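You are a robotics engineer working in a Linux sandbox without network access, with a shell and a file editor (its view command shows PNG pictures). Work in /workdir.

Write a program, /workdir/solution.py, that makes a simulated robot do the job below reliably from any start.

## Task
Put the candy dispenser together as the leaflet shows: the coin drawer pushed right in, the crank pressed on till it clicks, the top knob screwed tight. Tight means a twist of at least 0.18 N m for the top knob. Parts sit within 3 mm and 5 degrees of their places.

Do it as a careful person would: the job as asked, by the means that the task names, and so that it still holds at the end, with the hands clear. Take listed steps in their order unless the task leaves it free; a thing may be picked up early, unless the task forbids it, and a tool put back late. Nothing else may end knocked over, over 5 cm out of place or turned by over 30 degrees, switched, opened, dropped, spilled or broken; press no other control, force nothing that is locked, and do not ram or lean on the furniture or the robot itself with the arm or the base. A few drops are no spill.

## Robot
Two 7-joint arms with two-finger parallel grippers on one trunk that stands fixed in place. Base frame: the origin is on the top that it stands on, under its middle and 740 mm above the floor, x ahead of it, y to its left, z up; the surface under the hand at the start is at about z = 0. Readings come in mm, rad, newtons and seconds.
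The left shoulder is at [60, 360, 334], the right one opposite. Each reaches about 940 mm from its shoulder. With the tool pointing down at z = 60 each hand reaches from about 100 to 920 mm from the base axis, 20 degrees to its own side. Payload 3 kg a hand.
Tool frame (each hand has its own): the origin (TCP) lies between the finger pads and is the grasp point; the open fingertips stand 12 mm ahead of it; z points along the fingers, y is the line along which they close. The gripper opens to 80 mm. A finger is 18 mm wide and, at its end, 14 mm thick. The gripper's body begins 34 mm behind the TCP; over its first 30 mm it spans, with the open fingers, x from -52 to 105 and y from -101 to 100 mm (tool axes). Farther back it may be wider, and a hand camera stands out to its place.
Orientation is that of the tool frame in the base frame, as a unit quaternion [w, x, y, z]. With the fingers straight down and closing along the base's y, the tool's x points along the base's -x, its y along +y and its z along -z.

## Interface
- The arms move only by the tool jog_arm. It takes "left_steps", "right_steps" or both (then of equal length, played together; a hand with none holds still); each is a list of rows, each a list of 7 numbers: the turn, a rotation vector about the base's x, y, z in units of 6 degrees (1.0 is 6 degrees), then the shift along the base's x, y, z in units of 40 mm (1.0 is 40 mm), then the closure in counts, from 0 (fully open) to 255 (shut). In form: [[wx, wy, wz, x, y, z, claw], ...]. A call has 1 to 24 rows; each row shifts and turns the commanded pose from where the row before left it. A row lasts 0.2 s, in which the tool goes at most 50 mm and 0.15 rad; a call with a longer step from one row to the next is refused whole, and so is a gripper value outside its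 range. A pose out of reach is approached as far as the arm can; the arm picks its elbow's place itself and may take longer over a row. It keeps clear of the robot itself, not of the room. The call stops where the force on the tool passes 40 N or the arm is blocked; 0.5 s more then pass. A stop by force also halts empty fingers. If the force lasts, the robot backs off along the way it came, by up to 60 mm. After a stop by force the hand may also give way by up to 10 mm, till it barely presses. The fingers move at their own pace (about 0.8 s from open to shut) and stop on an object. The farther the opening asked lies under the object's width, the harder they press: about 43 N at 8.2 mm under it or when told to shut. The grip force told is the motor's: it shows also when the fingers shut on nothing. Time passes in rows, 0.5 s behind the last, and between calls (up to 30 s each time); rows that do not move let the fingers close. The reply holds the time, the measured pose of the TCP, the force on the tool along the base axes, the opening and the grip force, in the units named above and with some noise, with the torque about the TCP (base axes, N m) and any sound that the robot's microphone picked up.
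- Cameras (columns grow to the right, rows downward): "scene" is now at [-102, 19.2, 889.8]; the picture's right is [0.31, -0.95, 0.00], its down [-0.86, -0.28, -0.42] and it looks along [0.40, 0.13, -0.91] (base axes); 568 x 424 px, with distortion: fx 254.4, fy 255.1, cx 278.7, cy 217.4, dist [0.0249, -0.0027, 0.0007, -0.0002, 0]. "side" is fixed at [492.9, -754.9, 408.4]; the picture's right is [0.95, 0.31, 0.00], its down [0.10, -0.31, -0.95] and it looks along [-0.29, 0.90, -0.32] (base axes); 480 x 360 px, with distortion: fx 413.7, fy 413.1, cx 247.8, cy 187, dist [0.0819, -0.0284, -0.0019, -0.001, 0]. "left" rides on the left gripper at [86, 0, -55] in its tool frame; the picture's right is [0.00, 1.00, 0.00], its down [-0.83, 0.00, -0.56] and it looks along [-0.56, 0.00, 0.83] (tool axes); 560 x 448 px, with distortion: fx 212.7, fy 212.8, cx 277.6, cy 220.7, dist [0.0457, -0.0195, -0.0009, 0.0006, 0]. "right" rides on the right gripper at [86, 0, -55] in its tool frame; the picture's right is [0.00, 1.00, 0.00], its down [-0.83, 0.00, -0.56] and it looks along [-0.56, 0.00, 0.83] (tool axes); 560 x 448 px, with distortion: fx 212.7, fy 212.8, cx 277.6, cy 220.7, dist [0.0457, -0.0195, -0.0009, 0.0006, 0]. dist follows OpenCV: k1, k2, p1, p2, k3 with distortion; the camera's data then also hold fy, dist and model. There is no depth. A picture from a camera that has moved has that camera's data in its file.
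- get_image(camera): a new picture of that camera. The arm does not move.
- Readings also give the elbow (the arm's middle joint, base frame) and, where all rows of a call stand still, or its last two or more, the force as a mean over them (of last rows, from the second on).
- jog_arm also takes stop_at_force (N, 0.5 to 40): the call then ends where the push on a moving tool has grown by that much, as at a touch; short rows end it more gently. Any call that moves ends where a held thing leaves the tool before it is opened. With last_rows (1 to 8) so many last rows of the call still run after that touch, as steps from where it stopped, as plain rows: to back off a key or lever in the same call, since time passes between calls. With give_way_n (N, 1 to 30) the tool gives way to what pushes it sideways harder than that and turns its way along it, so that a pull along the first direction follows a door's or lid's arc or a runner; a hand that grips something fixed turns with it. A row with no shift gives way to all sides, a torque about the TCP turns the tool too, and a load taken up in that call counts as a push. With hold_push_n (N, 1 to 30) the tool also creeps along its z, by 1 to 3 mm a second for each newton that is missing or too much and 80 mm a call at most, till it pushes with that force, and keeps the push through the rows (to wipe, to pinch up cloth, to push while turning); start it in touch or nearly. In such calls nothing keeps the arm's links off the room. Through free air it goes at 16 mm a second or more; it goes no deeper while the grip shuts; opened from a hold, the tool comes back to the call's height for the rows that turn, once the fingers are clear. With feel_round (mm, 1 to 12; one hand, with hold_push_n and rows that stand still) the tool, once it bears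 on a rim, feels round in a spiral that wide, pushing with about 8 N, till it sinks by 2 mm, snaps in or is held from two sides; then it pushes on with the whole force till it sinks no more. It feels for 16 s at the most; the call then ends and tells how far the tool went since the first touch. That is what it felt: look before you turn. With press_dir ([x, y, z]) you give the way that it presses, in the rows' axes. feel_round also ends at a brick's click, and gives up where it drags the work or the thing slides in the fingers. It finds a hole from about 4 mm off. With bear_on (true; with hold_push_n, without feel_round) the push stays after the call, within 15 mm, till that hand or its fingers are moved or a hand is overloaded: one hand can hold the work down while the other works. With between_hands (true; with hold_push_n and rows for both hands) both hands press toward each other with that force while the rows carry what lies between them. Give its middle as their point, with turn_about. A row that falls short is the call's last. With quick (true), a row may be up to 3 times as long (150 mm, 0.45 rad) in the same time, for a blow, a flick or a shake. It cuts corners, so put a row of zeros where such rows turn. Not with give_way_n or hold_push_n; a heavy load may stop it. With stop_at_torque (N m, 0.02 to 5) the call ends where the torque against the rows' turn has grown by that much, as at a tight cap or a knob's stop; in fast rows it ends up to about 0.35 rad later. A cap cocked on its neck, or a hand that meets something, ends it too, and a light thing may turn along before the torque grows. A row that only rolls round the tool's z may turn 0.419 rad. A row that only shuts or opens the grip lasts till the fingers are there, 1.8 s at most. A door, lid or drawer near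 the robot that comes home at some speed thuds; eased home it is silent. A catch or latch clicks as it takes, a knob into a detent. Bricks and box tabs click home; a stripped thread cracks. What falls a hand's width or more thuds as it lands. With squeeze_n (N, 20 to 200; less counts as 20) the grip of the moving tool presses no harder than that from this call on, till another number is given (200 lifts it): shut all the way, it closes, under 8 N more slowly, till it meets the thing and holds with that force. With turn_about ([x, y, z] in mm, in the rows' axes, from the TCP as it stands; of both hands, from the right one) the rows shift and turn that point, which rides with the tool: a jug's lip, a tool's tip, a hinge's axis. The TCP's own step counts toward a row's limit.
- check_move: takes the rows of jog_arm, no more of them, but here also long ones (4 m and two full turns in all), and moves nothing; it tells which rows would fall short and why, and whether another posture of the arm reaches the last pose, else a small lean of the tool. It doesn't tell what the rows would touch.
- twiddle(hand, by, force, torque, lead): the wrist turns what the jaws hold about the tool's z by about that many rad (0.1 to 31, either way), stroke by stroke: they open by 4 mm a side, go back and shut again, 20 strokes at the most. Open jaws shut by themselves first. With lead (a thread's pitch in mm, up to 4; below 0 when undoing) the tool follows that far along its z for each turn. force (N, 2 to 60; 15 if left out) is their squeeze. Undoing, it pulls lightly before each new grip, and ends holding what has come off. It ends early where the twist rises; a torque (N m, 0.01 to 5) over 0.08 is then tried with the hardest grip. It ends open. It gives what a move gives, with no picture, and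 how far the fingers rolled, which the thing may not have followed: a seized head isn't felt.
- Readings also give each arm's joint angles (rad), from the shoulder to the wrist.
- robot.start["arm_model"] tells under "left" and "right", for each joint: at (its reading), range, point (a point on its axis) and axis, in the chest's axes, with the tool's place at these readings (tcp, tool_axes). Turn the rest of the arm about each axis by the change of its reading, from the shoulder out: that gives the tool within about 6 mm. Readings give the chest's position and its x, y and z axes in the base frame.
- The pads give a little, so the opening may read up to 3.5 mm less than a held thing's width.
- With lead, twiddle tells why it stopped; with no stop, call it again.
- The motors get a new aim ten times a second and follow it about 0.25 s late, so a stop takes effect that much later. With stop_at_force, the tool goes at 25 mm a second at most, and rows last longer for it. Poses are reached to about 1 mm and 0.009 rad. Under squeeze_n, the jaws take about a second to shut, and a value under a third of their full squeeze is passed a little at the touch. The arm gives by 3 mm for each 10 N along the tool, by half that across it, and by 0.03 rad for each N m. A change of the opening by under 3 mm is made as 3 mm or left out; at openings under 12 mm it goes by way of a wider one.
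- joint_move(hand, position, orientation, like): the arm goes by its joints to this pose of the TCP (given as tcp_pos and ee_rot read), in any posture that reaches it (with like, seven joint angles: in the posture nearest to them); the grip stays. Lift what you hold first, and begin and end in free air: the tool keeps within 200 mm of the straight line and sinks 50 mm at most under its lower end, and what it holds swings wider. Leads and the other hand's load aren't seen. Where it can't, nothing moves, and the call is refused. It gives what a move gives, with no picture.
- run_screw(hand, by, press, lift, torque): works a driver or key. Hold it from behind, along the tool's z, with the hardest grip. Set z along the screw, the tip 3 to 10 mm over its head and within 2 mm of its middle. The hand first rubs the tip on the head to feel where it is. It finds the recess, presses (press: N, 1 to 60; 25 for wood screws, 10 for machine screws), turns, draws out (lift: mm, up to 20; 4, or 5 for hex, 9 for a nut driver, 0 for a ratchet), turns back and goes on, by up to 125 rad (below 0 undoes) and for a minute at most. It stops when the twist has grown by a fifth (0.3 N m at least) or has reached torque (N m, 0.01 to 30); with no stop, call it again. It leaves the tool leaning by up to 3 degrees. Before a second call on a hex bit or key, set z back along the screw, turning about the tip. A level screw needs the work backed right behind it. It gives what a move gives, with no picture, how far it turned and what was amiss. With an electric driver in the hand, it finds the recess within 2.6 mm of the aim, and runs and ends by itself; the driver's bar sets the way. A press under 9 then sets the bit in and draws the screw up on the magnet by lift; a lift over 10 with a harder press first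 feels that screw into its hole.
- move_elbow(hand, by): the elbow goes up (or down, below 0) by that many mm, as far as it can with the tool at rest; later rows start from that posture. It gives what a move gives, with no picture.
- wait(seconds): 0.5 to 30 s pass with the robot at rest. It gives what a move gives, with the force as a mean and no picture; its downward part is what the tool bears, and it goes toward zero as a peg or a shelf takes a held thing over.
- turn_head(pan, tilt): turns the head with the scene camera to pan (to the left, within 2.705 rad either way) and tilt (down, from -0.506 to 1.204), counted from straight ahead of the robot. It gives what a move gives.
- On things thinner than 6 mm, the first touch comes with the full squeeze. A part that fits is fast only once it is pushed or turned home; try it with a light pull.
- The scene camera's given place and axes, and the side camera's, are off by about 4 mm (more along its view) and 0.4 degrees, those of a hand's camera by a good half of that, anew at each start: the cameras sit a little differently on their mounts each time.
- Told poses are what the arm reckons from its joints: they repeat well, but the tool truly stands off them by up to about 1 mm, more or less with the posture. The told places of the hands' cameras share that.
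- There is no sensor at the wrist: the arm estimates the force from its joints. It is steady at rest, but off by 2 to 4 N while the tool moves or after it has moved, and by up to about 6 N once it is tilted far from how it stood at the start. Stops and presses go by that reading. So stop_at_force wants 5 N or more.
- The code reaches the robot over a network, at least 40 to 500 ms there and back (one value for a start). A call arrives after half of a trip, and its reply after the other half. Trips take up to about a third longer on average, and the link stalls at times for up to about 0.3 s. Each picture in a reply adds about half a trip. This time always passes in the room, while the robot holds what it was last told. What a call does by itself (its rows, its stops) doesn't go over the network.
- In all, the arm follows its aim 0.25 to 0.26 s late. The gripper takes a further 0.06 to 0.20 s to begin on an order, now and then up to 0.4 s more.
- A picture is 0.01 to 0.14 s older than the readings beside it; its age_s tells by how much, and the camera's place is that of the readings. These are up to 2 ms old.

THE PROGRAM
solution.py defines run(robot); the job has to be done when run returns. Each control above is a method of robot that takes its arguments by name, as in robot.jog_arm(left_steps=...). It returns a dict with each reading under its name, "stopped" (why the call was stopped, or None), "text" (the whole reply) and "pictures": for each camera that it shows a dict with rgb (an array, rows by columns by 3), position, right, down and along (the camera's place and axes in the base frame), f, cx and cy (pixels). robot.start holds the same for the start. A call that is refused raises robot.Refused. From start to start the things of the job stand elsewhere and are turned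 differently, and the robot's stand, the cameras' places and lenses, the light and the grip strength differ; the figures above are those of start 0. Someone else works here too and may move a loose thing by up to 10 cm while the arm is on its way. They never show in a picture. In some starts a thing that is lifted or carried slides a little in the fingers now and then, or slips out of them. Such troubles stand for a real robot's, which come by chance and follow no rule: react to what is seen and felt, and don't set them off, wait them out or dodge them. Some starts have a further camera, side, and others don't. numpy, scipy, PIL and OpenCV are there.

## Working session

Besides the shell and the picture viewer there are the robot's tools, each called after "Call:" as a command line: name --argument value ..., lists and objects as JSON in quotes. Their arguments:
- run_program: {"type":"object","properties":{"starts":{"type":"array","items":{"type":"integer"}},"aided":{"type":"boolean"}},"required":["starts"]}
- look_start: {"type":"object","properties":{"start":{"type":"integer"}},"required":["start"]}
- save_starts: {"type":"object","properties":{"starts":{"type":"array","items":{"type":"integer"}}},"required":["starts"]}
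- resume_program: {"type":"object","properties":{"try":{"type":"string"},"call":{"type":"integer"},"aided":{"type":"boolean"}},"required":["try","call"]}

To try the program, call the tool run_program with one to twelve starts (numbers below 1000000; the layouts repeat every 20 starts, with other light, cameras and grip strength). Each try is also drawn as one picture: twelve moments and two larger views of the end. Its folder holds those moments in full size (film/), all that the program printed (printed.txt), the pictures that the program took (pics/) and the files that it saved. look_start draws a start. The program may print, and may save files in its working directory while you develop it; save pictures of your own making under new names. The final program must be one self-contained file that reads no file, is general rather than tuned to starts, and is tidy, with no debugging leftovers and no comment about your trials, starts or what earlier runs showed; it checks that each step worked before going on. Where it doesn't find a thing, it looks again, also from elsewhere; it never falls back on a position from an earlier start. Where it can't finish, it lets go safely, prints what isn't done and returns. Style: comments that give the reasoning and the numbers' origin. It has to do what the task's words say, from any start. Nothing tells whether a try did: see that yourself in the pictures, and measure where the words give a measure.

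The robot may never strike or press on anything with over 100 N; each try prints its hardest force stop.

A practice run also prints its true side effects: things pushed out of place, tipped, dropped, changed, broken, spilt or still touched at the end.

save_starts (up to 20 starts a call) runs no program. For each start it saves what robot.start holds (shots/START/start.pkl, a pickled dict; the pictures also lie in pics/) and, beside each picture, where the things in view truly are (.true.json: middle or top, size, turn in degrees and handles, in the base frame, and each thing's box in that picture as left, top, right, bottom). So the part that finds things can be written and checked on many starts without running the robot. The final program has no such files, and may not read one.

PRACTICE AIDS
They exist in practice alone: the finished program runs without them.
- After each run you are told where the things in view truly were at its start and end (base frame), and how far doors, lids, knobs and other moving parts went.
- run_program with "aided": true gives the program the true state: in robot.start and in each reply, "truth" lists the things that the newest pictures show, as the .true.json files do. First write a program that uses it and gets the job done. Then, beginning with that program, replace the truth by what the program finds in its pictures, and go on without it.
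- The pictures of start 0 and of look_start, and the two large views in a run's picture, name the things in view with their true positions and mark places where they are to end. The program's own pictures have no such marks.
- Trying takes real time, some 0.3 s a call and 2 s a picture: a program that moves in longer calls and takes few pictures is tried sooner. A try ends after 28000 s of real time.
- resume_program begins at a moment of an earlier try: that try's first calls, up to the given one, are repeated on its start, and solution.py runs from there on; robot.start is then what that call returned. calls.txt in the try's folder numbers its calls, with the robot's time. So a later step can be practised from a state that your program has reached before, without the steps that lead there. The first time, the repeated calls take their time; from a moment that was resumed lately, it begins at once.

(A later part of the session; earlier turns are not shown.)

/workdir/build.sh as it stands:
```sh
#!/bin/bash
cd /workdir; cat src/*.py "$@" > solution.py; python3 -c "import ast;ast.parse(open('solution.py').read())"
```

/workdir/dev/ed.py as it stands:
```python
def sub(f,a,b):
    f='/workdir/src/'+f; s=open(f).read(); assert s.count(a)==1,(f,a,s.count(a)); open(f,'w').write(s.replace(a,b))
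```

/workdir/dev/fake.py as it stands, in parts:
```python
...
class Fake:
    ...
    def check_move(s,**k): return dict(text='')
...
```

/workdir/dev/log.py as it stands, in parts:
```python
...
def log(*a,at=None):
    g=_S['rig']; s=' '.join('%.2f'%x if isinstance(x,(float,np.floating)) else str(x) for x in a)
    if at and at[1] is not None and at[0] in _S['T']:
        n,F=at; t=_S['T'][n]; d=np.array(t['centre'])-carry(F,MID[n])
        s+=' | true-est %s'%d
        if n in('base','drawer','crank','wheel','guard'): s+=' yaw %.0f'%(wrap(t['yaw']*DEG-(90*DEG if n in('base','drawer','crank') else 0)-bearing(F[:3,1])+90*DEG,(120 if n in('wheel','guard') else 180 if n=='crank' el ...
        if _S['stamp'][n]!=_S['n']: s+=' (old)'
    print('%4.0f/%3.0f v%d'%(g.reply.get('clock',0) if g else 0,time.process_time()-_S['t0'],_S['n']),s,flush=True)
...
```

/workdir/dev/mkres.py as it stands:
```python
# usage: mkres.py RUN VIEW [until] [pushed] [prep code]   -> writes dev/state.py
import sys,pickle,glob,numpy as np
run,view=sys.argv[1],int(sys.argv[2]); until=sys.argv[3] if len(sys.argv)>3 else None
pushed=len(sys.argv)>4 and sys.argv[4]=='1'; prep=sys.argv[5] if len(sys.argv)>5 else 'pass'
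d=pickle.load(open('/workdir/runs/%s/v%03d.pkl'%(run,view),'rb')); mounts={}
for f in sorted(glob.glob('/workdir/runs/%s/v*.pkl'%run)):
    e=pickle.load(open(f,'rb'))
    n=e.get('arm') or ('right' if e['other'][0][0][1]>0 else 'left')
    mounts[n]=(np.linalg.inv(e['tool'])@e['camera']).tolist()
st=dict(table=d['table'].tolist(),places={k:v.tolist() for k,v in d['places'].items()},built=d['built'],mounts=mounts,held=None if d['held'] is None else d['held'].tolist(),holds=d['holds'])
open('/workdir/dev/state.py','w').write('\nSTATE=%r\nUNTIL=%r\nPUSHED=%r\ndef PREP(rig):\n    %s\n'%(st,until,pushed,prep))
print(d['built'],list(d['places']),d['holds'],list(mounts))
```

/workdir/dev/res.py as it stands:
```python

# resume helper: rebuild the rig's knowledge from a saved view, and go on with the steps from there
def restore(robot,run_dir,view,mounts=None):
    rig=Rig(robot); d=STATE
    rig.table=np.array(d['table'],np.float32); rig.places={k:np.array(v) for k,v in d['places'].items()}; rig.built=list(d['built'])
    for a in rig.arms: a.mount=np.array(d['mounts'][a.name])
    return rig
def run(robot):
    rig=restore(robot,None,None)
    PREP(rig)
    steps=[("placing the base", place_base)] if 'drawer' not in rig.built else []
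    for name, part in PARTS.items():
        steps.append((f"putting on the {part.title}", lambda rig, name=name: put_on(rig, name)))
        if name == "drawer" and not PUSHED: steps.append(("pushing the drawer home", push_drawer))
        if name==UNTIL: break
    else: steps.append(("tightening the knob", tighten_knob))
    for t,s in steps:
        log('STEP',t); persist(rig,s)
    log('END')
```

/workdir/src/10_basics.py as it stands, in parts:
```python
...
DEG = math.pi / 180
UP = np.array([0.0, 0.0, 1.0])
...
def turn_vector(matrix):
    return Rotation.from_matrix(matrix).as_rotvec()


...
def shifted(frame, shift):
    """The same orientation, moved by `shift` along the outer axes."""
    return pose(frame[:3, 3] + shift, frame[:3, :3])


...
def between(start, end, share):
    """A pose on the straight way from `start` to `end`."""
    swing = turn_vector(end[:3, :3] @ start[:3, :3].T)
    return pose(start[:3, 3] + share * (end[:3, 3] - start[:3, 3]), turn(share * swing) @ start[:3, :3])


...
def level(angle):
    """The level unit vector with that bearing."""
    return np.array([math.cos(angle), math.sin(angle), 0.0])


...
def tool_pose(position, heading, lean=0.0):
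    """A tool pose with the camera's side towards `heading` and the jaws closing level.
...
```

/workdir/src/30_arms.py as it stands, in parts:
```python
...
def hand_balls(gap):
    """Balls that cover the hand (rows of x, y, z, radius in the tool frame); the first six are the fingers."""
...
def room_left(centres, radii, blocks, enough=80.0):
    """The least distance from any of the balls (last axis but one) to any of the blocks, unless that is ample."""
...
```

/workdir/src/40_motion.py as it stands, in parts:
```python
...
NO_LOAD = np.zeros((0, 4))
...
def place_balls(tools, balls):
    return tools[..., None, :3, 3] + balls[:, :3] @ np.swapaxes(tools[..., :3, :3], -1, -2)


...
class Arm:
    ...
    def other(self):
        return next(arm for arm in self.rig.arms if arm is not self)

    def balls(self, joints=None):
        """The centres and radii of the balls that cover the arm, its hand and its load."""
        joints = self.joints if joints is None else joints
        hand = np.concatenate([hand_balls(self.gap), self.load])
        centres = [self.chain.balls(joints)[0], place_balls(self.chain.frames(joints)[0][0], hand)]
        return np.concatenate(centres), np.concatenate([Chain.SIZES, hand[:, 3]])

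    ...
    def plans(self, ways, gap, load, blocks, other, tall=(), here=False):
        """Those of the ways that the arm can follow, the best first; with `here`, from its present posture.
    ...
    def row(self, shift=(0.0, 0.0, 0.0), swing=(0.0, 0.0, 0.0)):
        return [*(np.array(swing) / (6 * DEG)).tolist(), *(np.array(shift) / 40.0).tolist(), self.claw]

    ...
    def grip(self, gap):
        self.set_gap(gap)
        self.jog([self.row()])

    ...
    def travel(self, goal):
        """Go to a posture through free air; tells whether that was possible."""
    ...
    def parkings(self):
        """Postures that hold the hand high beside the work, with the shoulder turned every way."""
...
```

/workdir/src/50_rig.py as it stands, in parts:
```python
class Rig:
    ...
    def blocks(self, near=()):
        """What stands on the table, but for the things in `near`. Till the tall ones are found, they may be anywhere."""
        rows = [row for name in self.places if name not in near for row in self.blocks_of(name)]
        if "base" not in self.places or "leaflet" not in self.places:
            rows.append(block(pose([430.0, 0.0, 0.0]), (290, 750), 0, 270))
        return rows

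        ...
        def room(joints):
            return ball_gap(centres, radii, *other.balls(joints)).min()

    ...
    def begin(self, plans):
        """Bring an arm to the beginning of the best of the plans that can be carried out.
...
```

Call:
run_program --starts '[103,104,119,117,118,120]' --aided true

```text
start 103: the program ran to its end; ended at 511 s after 229 calls; force stops 0; side effects: none; picture: runs/031_start103/film.png
truly, at the start (base frame, mm): candy dispenser base middle [202.0, 175.0, 134.0], turned 30.0 degrees; dispensing wheel middle [200.0, 322.0, 11.0], turned 5.0 degrees; guard plate middle [371.0, 90.0, 9.0], turned -128.0 degrees; globe gasket middle [147.0, 20.0, 5.0], turned -13.0 degrees; dispenser globe middle [463.0, 273.0, 53.0], turned -91.0 degrees; top ring middle [337.0, -142.0, 6.0], turned 37.0 degrees; dispenser dome middle [406.0, 436.0, 14.0], turned 154.0 degrees; coin drawer middle [164.0, 571.0, 11.0], turned 47.0 degrees; dispenser crank middle [75.0, -180.0, 9.0], turned 104.0 degrees; top knob middle [190.0, -196.0, 13.0], turned -113.0 degrees; leaflet middle [548.0, -196.0, 133.0], turned -91.0 degrees
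truly, at the end (base frame, mm): candy dispenser base middle [235.0, 149.0, 134.0], turned 14.0 degrees; dispensing wheel middle [200.0, 322.0, 11.0], turned 5.0 degrees; guard plate middle [371.0, 90.0, 9.0], turned -128.0 degrees; globe gasket middle [147.0, 20.0, 5.0], turned -13.0 degrees; dispenser globe middle [530.0, 275.0, 53.0], turned -91.0 degrees; top ring middle [337.0, -142.0, 6.0], turned 37.0 degrees; dispenser dome middle [406.0, 436.0, 14.0], turned 154.0 degrees; coin drawer middle [245.0, 110.0, 20.0], turned 14.0 degrees; dispenser crank middle [75.0, -180.0, 9.0], turned 104.0 degrees; top knob middle [190.0, -196.0, 13.0], turned -113.0 degrees; leaflet middle [548.0, -196.0, 133.0], turned -91.0 degrees
/158 v29    > check left [  82.8 -181.6   16.4] head -170 lean 42 [ 1.2  0.1 -0.1  2.   0.7  1.4  1. ] left hand would fall short: row 4 (row 4: the arm would meet the robot's body; short by 7.0 mm and 0.0 rad; no clear posture reaches the last pose from here; it does with the tool turned by [-0.192, -0.035, 0.175] rad about the base axes)
 450/158 v29 SETBACK no arm can get there
 461/164 v29    > check left [  82.8 -181.6   16.4] head -170 lean 42 [ 1.7  0.1 -0.6  2.   0.8  1.4  1. ] left hand would fall short: row 4 (row 4: the arm would meet the robot's body; short by 7.0 mm and 0.0 rad; no clear posture reaches the last pose from here; it does with the tool turned by [-0.192, -0.035, 0.175] rad about the base axes)
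 470/165 v29    > check right [  82.8 -181.6   16.4] head -170 lean 42 [ 0.4 -0.6  0.3  2.6  0.4  1.8  0.3] right hand would fall short: row 4 (row 4: the arm would meet the robot's body; short by 7.0 mm and 0.0 rad; no clear posture reaches the last pose from here; it does with the tool turned by [-0.192, -0.035, 0.175] rad about the base axes)
 470/165 v29 SETBACK no arm can get there
 486/171 v29    > check left [  82.8 -181.6   16.4] head -170 lean 42 [-0.2  0.4  1.4  2.   0.4  1.2  1.2] left hand would fall short: row 4 (row 4: the arm would meet the robot's body; short by 4.0 mm and 0.0 rad; no clear posture reaches the last pose from here; it does with the tool turned by [-0.192, -0.035, 0.175] rad about the base axes)
 486/171 v29 SETBACK no arm can get there
 498/177 v29    > check left [  86.1 -200.3   16.2] head 100 lean -27 [-0.2  0.6  1.8  2.3 -1.   0.7  0.8] left hand would fall short: row 3, 4 (row 3: the arm would meet the other arm; short by 218.0 mm and 0.0 rad; another posture of the arm reaches the last pose)
 498/177 v29 SETBACK no arm can get there
 510/181 v29    > check right [  82.8 -181.6   16.3] head -170 lean 44 [-0.3 -0.8  0.8  2.5  0.6  2.  -0. ] right hand would fall short: row 4 (row 4: the arm would meet the robot's body; short by 5.0 mm and 0.0 rad; no clear posture reaches the last pose from here; it does with the tool turned by [-0.192, -0.035, 0.175] rad about the base axes)
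 510/181 v29 SETBACK no arm can get there
Not done: putting on the crank, putting on the dispensing wheel, putting on the guard plate, putting on the globe gasket, putting on the globe, putting on the top ring, putting on the dome, putting on the top knob, tightening the knob. It failed because no arm can get there.
 510/181 v29 END

start 104: the program ran to its end; ended at 805 s after 413 calls; force stops 0; side effects: none; picture: runs/031_start104/film.png
truly, at the start (base frame, mm): candy dispenser base middle [160.0, -149.0, 134.0], turned 34.0 degrees; dispensing wheel middle [238.0, 32.0, 11.0], turned 132.0 degrees; guard plate middle [354.0, -512.0, 9.0], turned 179.0 degrees; globe gasket middle [210.0, -329.0, 5.0], turned 95.0 degrees; dispenser globe middle [459.0, 7.0, 53.0], turned 1.0 degrees; top ring middle [398.0, -381.0, 6.0], turned 2.0 degrees; dispenser dome middle [497.0, 208.0, 14.0], turned 88.0 degrees; coin drawer middle [177.0, 244.0, 11.0], turned 37.0 degrees; dispenser crank middle [167.0, -604.0, 9.0], turned 148.0 degrees; top knob middle [109.0, -455.0, 13.0], turned -147.0 degrees; leaflet middle [594.0, -420.0, 133.0], turned -90.0 degrees
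truly, at the end (base frame, mm): candy dispenser base middle [157.0, -147.0, 134.0], turned 92.0 degrees; dispensing wheel middle [155.0, -147.0, 111.0], turned 90.0 degrees; guard plate middle [155.0, -147.0, 131.0], turned -29.0 degrees; globe gasket middle [155.0, -148.0, 127.0], turned 69.0 degrees; dispenser globe middle [155.0, -147.0, 179.0], turned -28.0 degrees; top ring middle [155.0, -147.0, 230.0], turned 35.0 degrees; dispenser dome middle [156.0, -147.0, 245.0], turned 8.0 degrees; coin drawer middle [197.0, -146.0, 20.0], turned 92.0 degrees; dispenser crank middle [227.0, -145.0, 72.0], turned 92.0 degrees; top knob middle [109.0, -455.0, 13.0], turned -147.0 degrees
d about the base axes)
 774/107 v63 SETBACK no arm can get there
 778/109 v63    > check right [ 108.  -456.    22.7] head 120 lean 51 [-1.7 -0.4  0.6  2.5  0.1  1.9 -0.2] right hand would fall short: row 4 (row 4: the arm would meet the robot's body; short by 12.0 mm and 0.0 rad; no clear posture reaches the last pose from here; it does with the tool turned by [0.105, 0.192, 0.14] rad about the base axes)
 778/109 v63 SETBACK no arm can get there
 784/111 v63    > check right [ 108.  -456.    22.7] head 120 lean 51 [-0.2 -0.5 -0.8  2.4 -0.1  1.9  0.3] right hand would fall short: row 4 (row 4: the arm would meet the robot's body; short by 12.0 mm and 0.0 rad; no clear posture reaches the last pose from here; it does with the tool turned by [0.105, 0.192, 0.14] rad about the base axes)
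 784/111 v63 SETBACK no arm can get there
 790/113 v63    > check right [ 108.  -456.    22.7] head 105 lean 51 [ 0.7  0.8 -2.1  2.4  0.3  2.  -0.5] right hand would fall short: row 4 (row 4: the arm would meet the robot's body; short by 11.0 mm and 0.0 rad; no clear posture reaches the last pose from here; it does with the tool turned by [0.157, 0.157, 0.14] rad about the base axes)
 790/113 v63 SETBACK no arm can get there
 798/115 v63    > check right [ 108.  -456.    22.7] head 120 lean 51 [-0.6 -0.4 -0.4  2.5 -0.1  1.9  0.1] right hand would fall short: row 4 (row 4: the arm would meet the robot's body; short by 12.0 mm and 0.0 rad; no clear posture reaches the last pose from here; it does with the tool turned by [0.105, 0.192, 0.14] rad about the base axes)
 798/115 v63 SETBACK no arm can get there
 801/117 v63    > check right [ 108.  -456.    22.7] head 120 lean 51 [-0.9 -0.3 -0.2  2.5 -0.   1.9  0. ] right hand would fall short: row 4 (row 4: the arm would meet the robot's body; short by 12.0 mm and 0.0 rad; no clear posture reaches the last pose from here; it does with the tool turned by [0.105, 0.192, 0.14] rad about the base axes)
 801/117 v63 SETBACK no arm can get there
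 805/119 v63    > check right [ 108.  -456.    22.7] head 120 lean 51 [-1.3 -0.3  0.2  2.5  0.   1.9 -0.1] right hand would fall short: row 4 (row 4: the arm would meet the robot's body; short by 12.0 mm and 0.0 rad; no clear posture reaches the last pose from here; it does with the tool turned by [0.105, 0.192, 0.14] rad about the base axes)
 805/119 v63 SETBACK no arm can get there
Not done: putting on the top knob, tightening the knob. It failed because no arm can get there.
 805/119 v63 END

start 119: the program ran to its end; ended at 421 s after 212 calls; force stops 0; side effects: none; picture: runs/031_start119/film.png
truly, at the start (base frame, mm): candy dispenser base middle [181.0, 135.0, 134.0], turned -29.0 degrees; dispensing wheel middle [187.0, 297.0, 11.0], turned 65.0 degrees; guard plate middle [390.0, -142.0, 9.0], turned 24.0 degrees; globe gasket middle [251.0, -47.0, 5.0], turned -68.0 degrees; dispenser globe middle [371.0, 258.0, 53.0], turned -174.0 degrees; top ring middle [390.0, 117.0, 6.0], turned -148.0 degrees; dispenser dome middle [328.0, 443.0, 14.0], turned -145.0 degrees; coin drawer middle [201.0, 419.0, 11.0], turned 13.0 degrees; dispenser crank middle [77.0, -209.0, 9.0], turned -19.0 degrees; top knob middle [134.0, -88.0, 13.0], turned 179.0 degrees; leaflet middle [576.0, -106.0, 133.0], turned -86.0 degrees
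truly, at the end (base frame, mm): candy dispenser base middle [177.0, 137.0, 134.0], turned 119.0 degrees; dispensing wheel middle [187.0, 297.0, 11.0], turned 65.0 degrees; guard plate middle [390.0, -142.0, 9.0], turned 24.0 degrees; globe gasket middle [251.0, -47.0, 5.0], turned -68.0 degrees; dispenser globe middle [382.0, -330.0, 53.0], turned 170.0 degrees; top ring middle [390.0, 117.0, 6.0], turned -148.0 degrees; dispenser dome middle [328.0, 443.0, 14.0], turned -145.0 degrees; coin drawer middle [212.0, 156.0, 20.0], turned 119.0 degrees; dispenser crank middle [238.0, 170.0, 72.0], turned 119.0 degrees; top knob middle [134.0, -88.0, 13.0], turned 179.0 degrees
. ] yaw -0
 322/100 v22 take crank left lean 52 cost 1.85
 323/101 v23 find crank 0.91 | true-est [ 2.3  1.  -0. ] yaw 0
 326/101 v24 lying crank 0.65 60 | true-est [ 1.3 -0.4 -0. ] yaw 1
 346/102 v25 base 0.61 554 | true-est [2.5 2.2 0.5] yaw 1
 350/103 v26 base 0.43 346 | true-est [ 0.5  0.6 -0.1] yaw 0
 356/103 v26 holder right lean -25 0.24
 366/104 v27 base 0.45 345 | true-est [ 0.  -0.3 -0.2] yaw 0
 366/104 v27 in hand crank 45.40 (0.56, 56, array([-1.2, -0. , -0.1]), array([ 0.1,  0.6, -0.1])) (0.59, 56, array([-2. ,  0.2,  0.5]), array([ 0.6, -0.5, -0.3])) | true-est [ 1.1  0.7 -0.4] yaw 1
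 380/104 v27 on pin 2.32 | true-est [ 0.1  0.4 -0.1] yaw 0
 382/104 v27 push 14.00 False
 386/104 v27    > heard: snap
 386/104 v27 push 22.00 True
 400/104 v27 STEP putting on the dispensing wheel
 403/106 v27    > check left [183.  297.   25.5] head -146 lean 47 [ 0.3 -0.6 -0.6  2.6  0.1  1.8  0.5] left hand would fall short: row 4 (row 4: the arm would meet the robot's body; short by 26.0 mm and 0.0 rad; no clear posture reaches the last pose from here)
 408/106 v27    > check left [183.  297.   25.5] head -146 lean 47 [ 1.9  0.8 -2.3  2.5  0.5  2.  -0.2] left hand would fall short: row 4 (row 4: the arm would meet the robot's body; short by 27.0 mm and 0.0 rad; no clear posture reaches the last pose from here)
 408/106 v27 SETBACK no arm can get there
 415/109 v27    > check left [183.  297.   25.2] head -146 lean 51 [ 0.2 -0.5 -0.4  2.5  0.2  1.8  0.4] left hand would fall short: row 4 (row 4: the arm would meet the robot's body; short by 26.0 mm and 0.0 rad; no clear posture reaches the last pose from here; it does with the tool turned by [0.279, 0.192, -0.401] rad about the base axes)
 415/109 v27 SETBACK no arm can get there
 420/111 v27    > check left [183.  297.   25.2] head -146 lean 51 [-0.7 -0.4  0.4  2.5  0.3  1.9  0.1] left hand would fall short: row 4 (row 4: the arm would meet the robot's body; short by 26.0 mm and 0.0 rad; no clear posture reaches the last pose from here)
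 420/111 v27 SETBACK no arm can get there
 420/113 v27 SETBACK no arm can get there
 420/114 v27 SETBACK no arm can get there
 420/115 v27 SETBACK no arm can get there
 420/117 v27 SETBACK no arm can get there
Not done: putting on the dispensing wheel, putting on the guard plate, putting on the globe gasket, putting on the globe, putting on the top ring, putting on the dome, putting on the top knob, tightening the knob. It failed because no arm can get there.
 420/117 v27 END

start 117: the program ran to its end; ended at 367 s after 153 calls; force stops 0; side effects: none; picture: runs/031_start117/film.png
truly, at the start (base frame, mm): candy dispenser base middle [420.0, 91.0, 134.0], turned 75.0 degrees; dispensing wheel middle [251.0, -76.0, 11.0], turned 102.0 degrees; guard plate middle [307.0, -322.0, 9.0], turned -69.0 degrees; globe gasket middle [263.0, 66.0, 5.0], turned 70.0 degrees; dispenser globe middle [454.0, 267.0, 53.0], turned -115.0 degrees; top ring middle [395.0, -123.0, 6.0], turned 96.0 degrees; dispenser dome middle [320.0, 428.0, 14.0], turned 17.0 degrees; coin drawer middle [283.0, 249.0, 11.0], turned 78.0 degrees; dispenser crank middle [156.0, -272.0, 9.0], turned 41.0 degrees; top knob middle [266.0, -191.0, 13.0], turned 100.0 degrees; leaflet middle [588.0, -212.0, 133.0], turned -90.0 degrees
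truly, at the end (base frame, mm): candy dispenser base middle [483.0, 98.0, 134.0], turned -45.0 degrees; dispensing wheel middle [251.0, -76.0, 11.0], turned 102.0 degrees; guard plate middle [307.0, -322.0, 9.0], turned -69.0 degrees; globe gasket middle [263.0, 66.0, 5.0], turned 70.0 degrees; dispenser globe middle [454.0, 267.0, 53.0], turned -115.0 degrees; top ring middle [395.0, -123.0, 6.0], turned 96.0 degrees; dispenser dome middle [320.0, 428.0, 14.0], turned 17.0 degrees; coin drawer middle [455.0, 69.0, 20.0], turned -45.0 degrees; dispenser crank middle [156.0, -272.0, 9.0], turned 41.0 degrees; top knob middle [266.0, -191.0, 13.0], turned 100.0 degrees; leaflet middle [588.0, -212.0, 133.0], turned -90.0 degrees
 ] left hand would fall short: row 4 (row 4: the arm would meet the robot's body; short by 45.0 mm and 0.0 rad; no clear posture reaches the last pose from here; it does with the tool turned by [-0.489, 0.07, 0.175] rad about the base axes)
 324/ 97 v21    > check left [ 146.5 -291.3   16.4] head -140 lean 42 [0.7 0.1 0.4 2.  0.8 1.  1.3] left hand would fall short: row 4 (row 4: the arm would meet the robot's body; short by 47.0 mm and 0.0 rad; no clear posture reaches the last pose from here; it does with the tool turned by [-0.454, 0.105, 0.244] rad about the base axes)
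 324/ 97 v21 SETBACK no arm can get there
 340/109 v21    > check left [ 146.5 -291.3   16.2] head 40 lean -27 [ 0.1  0.3  1.2  2.   0.2  0.9 -1.3] left hand would fall short: row 4 (row 4: the arm would meet the robot's body; short by 46.0 mm and 0.0 rad; no clear posture reaches the last pose from here; it does with the tool turned by [-0.489, 0.07, 0.175] rad about the base axes)
 345/109 v21    > check left [ 175.6 -266.8   16.4] head -140 lean 30 [0.3 0.1 0.9 2.  0.5 0.9 1.6] left hand would fall short: row 4 (row 4: the arm would meet the robot's body; short by 32.0 mm and 0.0 rad; no clear posture reaches the last pose from here; it does with the tool turned by [-0.244, 0.035, 0.087] rad about the base axes)
 350/110 v21    > check left [ 146.5 -291.3   16.4] head -140 lean 42 [ 1.2  0.1 -0.1  2.   0.9  1.   1.3] left hand would fall short: row 4 (row 4: the arm would meet the robot's body; short by 47.0 mm and 0.0 rad; no clear posture reaches the last pose from here; it does with the tool turned by [-0.454, 0.105, 0.244] rad about the base axes)
 350/110 v21 SETBACK no arm can get there
 367/124 v21    > check left [ 175.6 -266.8   16.4] head -140 lean 30 [ 1.9  0.1 -0.7  2.   0.7  1.   1.4] left hand would fall short: row 4 (row 4: the arm would meet the robot's body; short by 31.0 mm and 0.0 rad; no clear posture reaches the last pose from here; it does with the tool turned by [-0.244, 0.035, 0.087] rad about the base axes)
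 367/124 v21 SETBACK no arm can get there
 367/133 v21 SETBACK no arm can get there
 367/142 v21 SETBACK no arm can get there
 367/152 v21 SETBACK no arm can get there
Not done: putting on the crank, putting on the dispensing wheel, putting on the guard plate, putting on the globe gasket, putting on the globe, putting on the top ring, putting on the dome, putting on the top knob, tightening the knob. It failed because no arm can get there.
 367/152 v21 END

start 118: the program crashed; ended at 403 s after 189 calls; force stops 1, the hardest at 45 N; side effects: none; picture: runs/031_start118/film.png
truly, at the start (base frame, mm): candy dispenser base middle [371.0, 12.0, 134.0], turned 161.0 degrees; dispensing wheel middle [180.0, 212.0, 11.0], turned 23.0 degrees; guard plate middle [358.0, -271.0, 9.0], turned -139.0 degrees; globe gasket middle [190.0, 90.0, 5.0], turned -9.0 degrees; dispenser globe middle [370.0, 320.0, 53.0], turned 154.0 degrees; top ring middle [237.0, -116.0, 6.0], turned -84.0 degrees; dispenser dome middle [343.0, 528.0, 14.0], turned 153.0 degrees; coin drawer middle [190.0, 444.0, 11.0], turned -159.0 degrees; dispenser crank middle [391.0, -425.0, 9.0], turned -104.0 degrees; top knob middle [103.0, -187.0, 13.0], turned -70.0 degrees; leaflet middle [583.0, -245.0, 133.0], turned -89.0 degrees
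truly, at the end (base frame, mm): candy dispenser base middle [369.0, 9.0, 134.0], turned -151.0 degrees; dispensing wheel middle [180.0, 212.0, 11.0], turned 23.0 degrees; guard plate middle [358.0, -271.0, 9.0], turned -139.0 degrees; globe gasket middle [190.0, 90.0, 5.0], turned -9.0 degrees; dispenser globe middle [370.0, 320.0, 53.0], turned 154.0 degrees; top ring middle [237.0, -116.0, 6.0], turned -84.0 degrees; dispenser dome middle [343.0, 528.0, 14.0], turned 153.0 degrees; coin drawer middle [350.0, 44.0, 20.0], turned -151.0 degrees; dispenser crank middle [335.0, 70.0, 72.0], turned -151.0 degrees; top knob middle [103.0, -187.0, 13.0], turned -70.0 degrees
0.1 -0.1] yaw 0
 328/ 67 v24 holder left lean -25 0.41
 344/ 67 v25 base 0.51 348 | true-est [ 0.4  0.5 -0. ] yaw 0
 344/ 67 v25 in hand crank 45.40 (0.52, 56, array([-0.3,  0.1,  0.2]), array([-0.2,  0.2,  0.1])) (0.6, 56, array([ 2.9,  0.3, -2.4]), array([-0.9,  7.2,  0.5])) | true-est [-0.8  0.2 -0.9] yaw -0
 356/ 67 v25 on pin -3.00 | true-est [-0.6  0.7 -0.3] yaw 0
 360/ 67 v25    > heard: snap
 360/ 67 v25 push 14.00 True
 364/ 67 v25    > stopped in row 1 (left hand): the force on the tool passed its limit at 45 N (the readings are from after the stop); the commanded pose is now the measured one
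 378/ 67 v25 SETBACK the right hand did not get where it was sent
 381/ 67 v25 SETBACK the right hand did not get where it was sent
 385/ 67 v25 SETBACK the right hand did not get where it was sent
 388/ 67 v25 SETBACK the right hand did not get where it was sent
 392/ 67 v25 SETBACK the right hand did not get where it was sent
 396/ 67 v25 SETBACK the right hand did not get where it was sent
 399/ 67 v25 SETBACK the right hand did not get where it was sent
Not done: putting on the crank, putting on the dispensing wheel, putting on the guard plate, putting on the globe gasket, putting on the globe, putting on the top ring, putting on the dome, putting on the top knob, tightening the knob. It failed because the right hand did not get where it was sent.
Traceback (most recent call last):
  File "solution.py", line 2380, in run
    persist(rig, steps[0][1])
    ~~~~~~~^^^^^^^^^^^^^^^^^^
  File "solution.py", line 2366, in persist
    raise Trouble(reason)
<run_path>.Trouble: the right hand did not get where it was sent

During handling of the above exception, another exception occurred:

Traceback (most recent call last):
  File "solution.py", line 2386, in run
    recover(rig)
    ~~~~~~~^^^^^
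  File "solution.py", line 2345, in recover
    clear_out(rig)
    ~~~~~~~~~^^^^^
  File "solution.py", line 2142, in clear_out
    arm.back_off()
    ~~~~~~~~~~~~^^
  File "solution.py", line 1249, in back_off
    self.follow(*way, gently=24.0)
    ~~~~~~~~~~~^^^^^^^^^^^^^^^^^^^
  File "solution.py", line 1187, in follow
    raise Trouble(f"the {self.name} hand did not get where it was sent")
<run_path>.Trouble: the right hand did not get where it was sent

start 120: the program crashed; ended at 672 s after 314 calls; force stops 1, the hardest at 40 N; side effects: gum crank is still touched; picture: runs/031_start120/film.png
truly, at the start (base frame, mm): candy dispenser base middle [402.0, 8.0, 134.0], turned -79.0 degrees; dispensing wheel middle [105.0, 510.0, 11.0], turned 14.0 degrees; guard plate middle [224.0, -260.0, 9.0], turned -94.0 degrees; globe gasket middle [135.0, 20.0, 5.0], turned -177.0 degrees; dispenser globe middle [439.0, 307.0, 53.0], turned -180.0 degrees; top ring middle [371.0, -134.0, 6.0], turned -91.0 degrees; dispenser dome middle [386.0, 570.0, 14.0], turned 58.0 degrees; coin drawer middle [301.0, 313.0, 11.0], turned -11.0 degrees; dispenser crank middle [285.0, -102.0, 14.0], turned -115.0 degrees; top knob middle [69.0, -169.0, 13.0], turned 148.0 degrees; leaflet middle [593.0, -85.0, 133.0], turned -91.0 degrees
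truly, at the end (base frame, mm): candy dispenser base middle [386.0, 19.0, 134.0], turned -47.0 degrees; dispensing wheel middle [105.0, 510.0, 11.0], turned 14.0 degrees; guard plate middle [224.0, -260.0, 9.0], turned -94.0 degrees; globe gasket middle [135.0, 20.0, 5.0], turned -177.0 degrees; dispenser globe middle [439.0, 307.0, 53.0], turned -180.0 degrees; top ring middle [371.0, -134.0, 6.0], turned -91.0 degrees; dispenser dome middle [386.0, 570.0, 14.0], turned 58.0 degrees; coin drawer middle [356.0, -8.0, 20.0], turned -47.0 degrees; dispenser crank middle [298.0, -63.0, 343.0], turned -46.0 degrees; top knob middle [69.0, -169.0, 13.0], turned 148.0 degrees; leaflet middle [593.0, -85.0, 133.0], turned -91.0 degrees
[ 0.3 -1.2  0. ] yaw -0
 607/117 v37 take crank left lean -30 cost 0.67
 608/117 v38 find globe 0.00 | true-est [ -6.  -25.    0.5]
 608/117 v38 find crank 0.70 | true-est [ 1. -1.  0.] yaw 0
 613/118 v39 lying crank 0.93 46 | true-est [-0.8 -2.3  0. ] yaw -0
 636/119 v40 base 0.92 339 | true-est [-0.9 -0.7  0.2] yaw -1
 640/119 v41 base 0.62 418 | true-est [-0.2 -0.6 -0.2] yaw 0
 643/120 v41 holder right lean 30 0.13
 657/120 v42 base 0.66 417 | true-est [-0.5 -0.1 -0.6] yaw 0
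 657/120 v42 in hand crank 45.20 (0.42, 52, array([-1.1, -0. ,  0.7]), array([ 0.2, -0.6, -0.1])) (0.62, 56, array([-1. , -0.8,  0.3]), array([ 0.8, -7.7, -0.6])) | true-est [-0.4 -0.8 -1.9] yaw -0
 657/120 v42 SETBACK it slid in the fingers
 665/120 v42    > stopped in row 7 (right hand): the force on the tool passed its limit at 40 N (the readings are from after the stop); the commanded pose is now the measured one
 665/120 v42 SETBACK the left hand did not get where it was sent
 672/122 v42 SETBACK no arm can get there
Not done: putting on the crank, putting on the dispensing wheel, putting on the guard plate, putting on the globe gasket, putting on the globe, putting on the top ring, putting on the dome, putting on the top knob, tightening the knob. It failed because no arm can get there.
Traceback (most recent call last):
  File "solution.py", line 2380, in run
    persist(rig, steps[0][1])
    ~~~~~~~^^^^^^^^^^^^^^^^^^
  File "solution.py", line 2366, in persist
    raise Trouble(reason)
<run_path>.Trouble: no arm can get there

During handling of the above exception, another exception occurred:

Traceback (most recent call last):
  File "solution.py", line 2386, in run
    recover(rig)
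    ~~~~~~~^^^^^
  File "solution.py", line 2349, in recover
    put_back(rig, arm)
    ~~~~~~~~^^^^^^^^^^
  File "solution.py", line 2049, in put_back
    lay_down(rig, arm, [frame] * (rig.setbacks < 3) + goals)
    ~~~~~~~~^^^^^^^^^^^^^^^^^^^^^^^^^^^^^^^^^^^^^^^^^^^^^^^^
  File "solution.py", line 2034, in lay_down
    _, above, hover, tool = rig.begin(next(filter(None, offers), [])).way
                            ~~~~~~~~~^^^^^^^^^^^^^^^^^^^^^^^^^^^^^^^^
  File "solution.py", line 1428, in begin
    raise Trouble("no arm can get there")
<run_path>.Trouble: no arm can get there
```

```bash
cd /workdir
cat > dev/e21.py <<'E'

import re
def run(robot):
    rig=restore(robot,None,None); rng=np.random.default_rng(2); out=[]
    for arm in rig.arms:
        P=arm.other.parkings(); side=1 if arm.name=='left' else -1
        B=[arm.other.balls(j)[0][3:17] for j in P]
        for k in np.argsort([-(np.linalg.norm(b-[220,-330*side,200],axis=1).min()) for b in B]):
            if arm.other.travel(P[k]): break
        print(arm.other.joints)
        pl=rig.plans([[tool_pose([330,0,400],math.pi,0.3)]],[arm],gap=80.,load=NO_LOAD,blocks=rig.blocks())
        rig.begin(pl)
        n=0
        while n<400:
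            if n%100==0 and abs(arm.gap-(30,80,50,70)[n//100])>5: arm.grip((30,80,50,70)[n//100])
            own=rng.random()<0.6
            c=np.array([60,360*side*(1 if own else -1),0],float)
            a=rng.uniform(-105,105)*DEG
            z=rng.choice([16,22,28,60]); lean=rng.uniform(-35,56)*DEG if rng.random()<0.5 else rng.choice([-33,50])*DEG; head=rng.uniform(-180,180)*DEG
            if rng.random()<0.5: head=a+(math.pi if lean>0 else 0)+rng.normal()*0.4
            start=tool_pose(c+290*level(a)+z*UP,head,lean); end=shifted(start,-250*level(a))
            line_=np.array([between(start,end,s) for s in np.linspace(0,1,51)])
            hb=hand_balls(arm.gap); room=room_left(place_balls(line_,hb),hb[:,3],rig.fixed[7:])
            if room.max()<55: continue
            k=np.flatnonzero(room>=55)[-1]
            start=line_[k]; end=shifted(start,-70*level(a)); back=shifted(start,60*level(a)); top=shifted(back,(400-z)*UP)
            if not arm.plans([[arm.tool,top,back,start]],30.,NO_LOAD,[],arm.other.balls(),here=True): continue
            poses=[arm.tool,top,back,start,end]
            rows=[arm.row(e[:3,3]-b[:3,3],turn_vector(e[:3,:3]@b[:3,:3].T)) for b,e in zip(poses,poses[1:])]
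            t=robot.check_move(**{arm.name+'_steps':rows})['text']; n+=1
            out.append((arm.name,start,end,t,arm.gap,c))
    pickle.dump((out,rig.fixed),open('probe.pkl','wb'))
E
./build.sh dev/log.py dev/state.py dev/res.py dev/e21.py; grep -n "" runs/031_start118/full.txt | tail -32 | cut -c1-230 | head -22;  grep -n "" runs/031_start120/full.txt | tail -14 | cut -c1-230
```

```text
116:317.6 v22 jog_arm right 3 rows d=[ 0.4 -0.2  0.2] claw 255  | pos [308.9, 121.2, 339.7] F [0.6, 0.1, -0.1] M [0.13, 0.29, -0.03] gap 45.4 | 
117:321.4 v23 jog_arm right 13 rows d=[   0.9   -1.  -259.7] claw 255  | pos [310.2, 119.5, 79.8] F [0.7, 0.5, -0.8] M [0.1, 0.12, 0.09] gap 45.4 | 
118:327.7 v24 joint_move left   | pos [392.4, -3.4, 331.8] F [-2.2, 0.4, 0.6] M [0.23, -0.05, 0.23] gap 34.0 | 
119:329.5 v24 jog_arm left 1 rows d=[-0.1  0.2  0. ] claw 115  | pos [392.5, -3.1, 331.7] F [-1.5, 1.9, 1.3] M [0.13, -0.05, 0.29] gap 44.0 | 
120:331.6 v24 jog_arm left 7 rows d=[-12.6   7.1 -62.1] claw 115  | pos [379.2, 3.9, 269.7] F [-1.5, 1.7, 2.3] M [0.04, -0.18, 0.26] gap 44.0 | 
121:334.9 v24 jog_arm left 12 rows d=[ -8.8   5.5 -23.7] claw 115 {'stop_at_force': 8.0} | pos [371.2, 9.6, 245.4] F [-0.8, 0.7, 0.7] M [0.19, 0.03, 0.14] gap 44.0 | 
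122:336.2 v24 jog_arm left 3 rows d=[-0.8 -0.2  0.6] claw 115  | pos [370.4, 9.7, 245.3] F [-0.8, 0.3, -0.3] M [0.27, 0.1, 0.11] gap 44.0 | 
123:337.6 v24 jog_arm left 3 rows d=[-0.  -0.3  0.7] claw 115  | pos [370.4, 9.5, 246.5] F [-0.2, 1.6, 0.1] M [0.1, 0.13, 0.17] gap 44.0 | 
124:338.9 v24 jog_arm left 3 rows d=[-0.  -0.1 -0.5] claw 115  | pos [370.4, 9.6, 246.5] F [-1.7, -0.7, 0.3] M [0.28, -0.04, 0.03] gap 44.0 | 
125:340.3 v24 jog_arm left 3 rows d=[-0.  -0.2 -0.5] claw 115  | pos [370.5, 8.5, 245.3] F [-2.6, 0.8, 0.5] M [0.13, -0.16, 0.11] gap 44.0 | 
126:342.1 v24 jog_arm left 1 rows d=[0. 0. 0.] claw 255  | pos [371.0, 9.3, 245.2] F [2.2, -0.8, 0.1] M [0.35, -0.12, 0.08] gap 5.9 | 
127:344.5 v24 jog_arm left 8 rows d=[0. 0. 0.] claw 255 {'hold_push_n': 25.0, 'press_dir': [0.0, 0.0, -1.0], 'bear_on': True} | pos [371.1, 9.3, 245.1] F [-6.0, 6.6, 26.1] M [0.41, -0.04, 0.12] gap 5.9 | 
128:347.3 v25 jog_arm right 7 rows d=[ 15.1 -28.8   0.5] claw 255  | pos [324.6, 90.8, 80.5] F [1.5, 0.5, -0.6] M [-0.09, 0.13, -0.19] gap 45.4 | 
129:348.6 v25 jog_arm right 3 rows d=[ 0.7 -0.1 -0.1] claw 255  | pos [325.6, 90.8, 80.6] F [0.7, 0.5, -0.9] M [-0.04, 0.21, -0.01] gap 45.4 | 
130:350.0 v25 jog_arm right 3 rows d=[-0.3 -0.1 -0.2] claw 255  | pos [325.5, 90.7, 80.5] F [1.6, 0.2, -0.6] M [0.04, 0.25, -0.04] gap 45.4 | 
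131:354.5 v25 jog_arm right 20 rows d=[  9.  -16.6  -0.1] claw 255 {'stop_at_force': 8.0} | pos [332.4, 78.6, 80.5] F [-0.4, 2.1, -0.9] M [-0.05, 0.09, -0.06] gap 45.4 | stopped in row 19 (right hand): the force on the tool change
132:356.4 v25 jog_arm right 6 rows d=[ 2.1 -4.5 -0.1] claw 255 {'stop_at_force': 8.0} | pos [332.2, 77.9, 80.7] F [-3.9, 8.4, -0.3] M [-0.08, 0.19, -0.11] gap 45.4 | 
133:359.8 v25 jog_arm right 13 rows d=[ 3.9 -7.2  0. ] claw 255 {'stop_at_force': 14.0} | pos [332.8, 74.0, 80.2] F [-7.9, 16.7, -5.5] M [0.04, 0.09, -0.11] gap 45.4 | 
134:360.9 v25 jog_arm right 1 rows d=[0. 0. 0.] claw 53  | pos [336.6, 68.6, 80.3] F [-1.8, 5.5, -0.3] M [-0.08, 0.24, 0.16] gap 63.3 | 
135:362.9 v25 jog_arm right 6 rows d=[-19.2  35.1  -0. ] claw 53  | pos [318.4, 101.0, 80.3] F [1.1, 0.2, -0.2] M [0.02, 0.1, -0.17] gap 63.3 | 
136:364.1 v25 jog_arm left 1 rows d=[0. 0. 0.] claw 115  | pos [371.0, 7.8, 230.8] F [0.6, 0.8, 1.8] M [0.22, 0.07, 0.21] gap 31.6 | stopped in row 1 (left hand): the force on the tool passed its limit at 45 N (the readings are fr
137:366.8 v25 jog_arm left 10 rows d=[ 21.5 -10.9 101.2] claw 115  | pos [393.1, -3.8, 332.2] F [-0.3, 0.0, 0.4] M [0.21, 0.02, 0.18] gap 43.7 | 
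225:639.7 v40 jog_arm left 14 rows d=[   2.7    0.2 -273.1] claw 255  | pos [291.9, -70.3, 70.3] F [0.5, -0.7, -1.2] M [0.2, 0.02, 0.0] gap 45.2 | 
226:643.1 v41 joint_move right   | pos [413.5, 7.9, 331.3] F [0.5, -0.5, 0.6] M [0.01, 0.16, 0.05] gap 80.2 | 
227:644.8 v41 jog_arm right 1 rows d=[ 0.8 -1.3  0.4] claw 115  | pos [415.7, 5.8, 332.1] F [-0.5, 0.5, 1.4] M [0.0, 0.11, -0.12] gap 44.1 | 
228:647.0 v41 jog_arm right 7 rows d=[-16.1   9.3 -63.6] claw 115  | pos [398.1, 15.1, 268.6] F [0.7, 0.1, 2.1] M [-0.22, 0.14, -0.2] gap 44.1 | 
229:650.2 v41 jog_arm right 12 rows d=[ -9.8   6.5 -22.6] claw 115 {'stop_at_force': 8.0} | pos [388.9, 21.2, 245.5] F [1.6, 1.4, 1.2] M [-0.14, 0.32, -0.01] gap 44.1 | 
230:651.5 v41 jog_arm right 3 rows d=[-0.6  0.4  0.5] claw 115  | pos [388.3, 22.1, 245.9] F [1.3, 2.1, 1.5] M [-0.29, 0.21, 0.12] gap 44.1 | 
231:652.9 v41 jog_arm right 3 rows d=[ 0.  -0.5  0.1] claw 115  | pos [388.7, 21.3, 245.8] F [0.7, 2.5, 0.8] M [-0.42, 0.25, 0.06] gap 44.1 | 
232:654.3 v41 jog_arm right 1 rows d=[0. 0. 0.] claw 255  | pos [388.3, 20.8, 246.0] F [-0.3, 0.2, 0.4] M [-0.19, 0.3, 0.11] gap 6.1 | 
233:656.6 v41 jog_arm right 8 rows d=[0. 0. 0.] claw 255 {'hold_push_n': 25.0, 'press_dir': [0.0, 0.0, -1.0], 'bear_on': True} | pos [388.9, 21.2, 245.7] F [-7.1, -3.1, 23.2] M [-0.24, 0.38, 0.02] gap 6.1 | 
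234:662.8 v42 jog_arm left 24 rows d=[ -1.6  -0.3 188. ] claw 255  | pos [289.7, -70.3, 257.9] F [0.0, 0.4, -0.1] M [-0.03, 0.01, -0.27] gap 45.2 | 
235:664.9 v42 jog_arm left 11 rows d=[-0.8 -0.1 86.2] claw 255  | pos [289.1, -70.7, 301.5] F [-1.5, -0.7, -0.1] M [-0.01, -0.18, -0.14] gap 45.2 | stopped in row 7 (right hand): the force on the tool passed its limit at 40 N (the
236:666.9 v42 jog_arm left 6 rows d=[ 0.4  0.1 43.2] claw 255  | pos [289.8, -70.3, 344.4] F [-0.9, 0.2, -1.8] M [-0.01, -0.21, -0.2] gap 45.2 | 
237:669.0 v42 jog_arm right 1 rows d=[0. 0. 0.] claw 115  | pos [389.2, 21.0, 244.1] F [-0.4, 1.4, 0.9] M [-0.25, 0.14, -0.01] gap 44.1 | 
238:671.6 v42 jog_arm right 9 rows d=[ 26.5 -15.2  88. ] claw 115  | pos [415.8, 5.4, 332.1] F [-0.5, 1.5, -0.3] M [-0.29, 0.04, 0.01] gap 44.1 | 
```

Call:
resume_program --try "028_start103" --call 119 --aided true

```text
start 103: the program ran to its end; ended at 472 s after 814 calls; force stops 0; side effects: none; picture: runs/032_start103/film.png
truly, at the start (base frame, mm): candy dispenser base middle [202.0, 175.0, 134.0], turned 30.0 degrees; dispensing wheel middle [200.0, 322.0, 11.0], turned 5.0 degrees; guard plate middle [371.0, 90.0, 9.0], turned -128.0 degrees; globe gasket middle [147.0, 20.0, 5.0], turned -13.0 degrees; dispenser globe middle [463.0, 273.0, 53.0], turned -91.0 degrees; top ring middle [337.0, -142.0, 6.0], turned 37.0 degrees; dispenser dome middle [406.0, 436.0, 14.0], turned 154.0 degrees; coin drawer middle [164.0, 571.0, 11.0], turned 47.0 degrees; dispenser crank middle [75.0, -180.0, 9.0], turned 104.0 degrees; top knob middle [190.0, -196.0, 13.0], turned -113.0 degrees; leaflet middle [548.0, -196.0, 133.0], turned -91.0 degrees
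truly, at the end (base frame, mm): candy dispenser base middle [261.0, 178.0, 134.0], turned 0.0 degrees; dispensing wheel middle [200.0, 322.0, 11.0], turned 5.0 degrees; guard plate middle [371.0, 90.0, 9.0], turned -128.0 degrees; globe gasket middle [147.0, 20.0, 5.0], turned -13.0 degrees; dispenser globe middle [463.0, 273.0, 53.0], turned -91.0 degrees; top ring middle [337.0, -142.0, 6.0], turned 37.0 degrees; dispenser dome middle [406.0, 436.0, 14.0], turned 154.0 degrees; coin drawer middle [261.0, 138.0, 20.0], turned 0.0 degrees; dispenser crank middle [75.0, -180.0, 9.0], turned 104.0 degrees; top knob middle [190.0, -196.0, 13.0], turned -113.0 degrees; leaflet middle [548.0, -196.0, 133.0], turned -91.0 degrees
[ 0.1 -0.9 -0.7  2.3 -0.5  1.6  0.5]
[ 0.1 -0.9 -0.7  2.3 -0.5  1.6  0.5]
```

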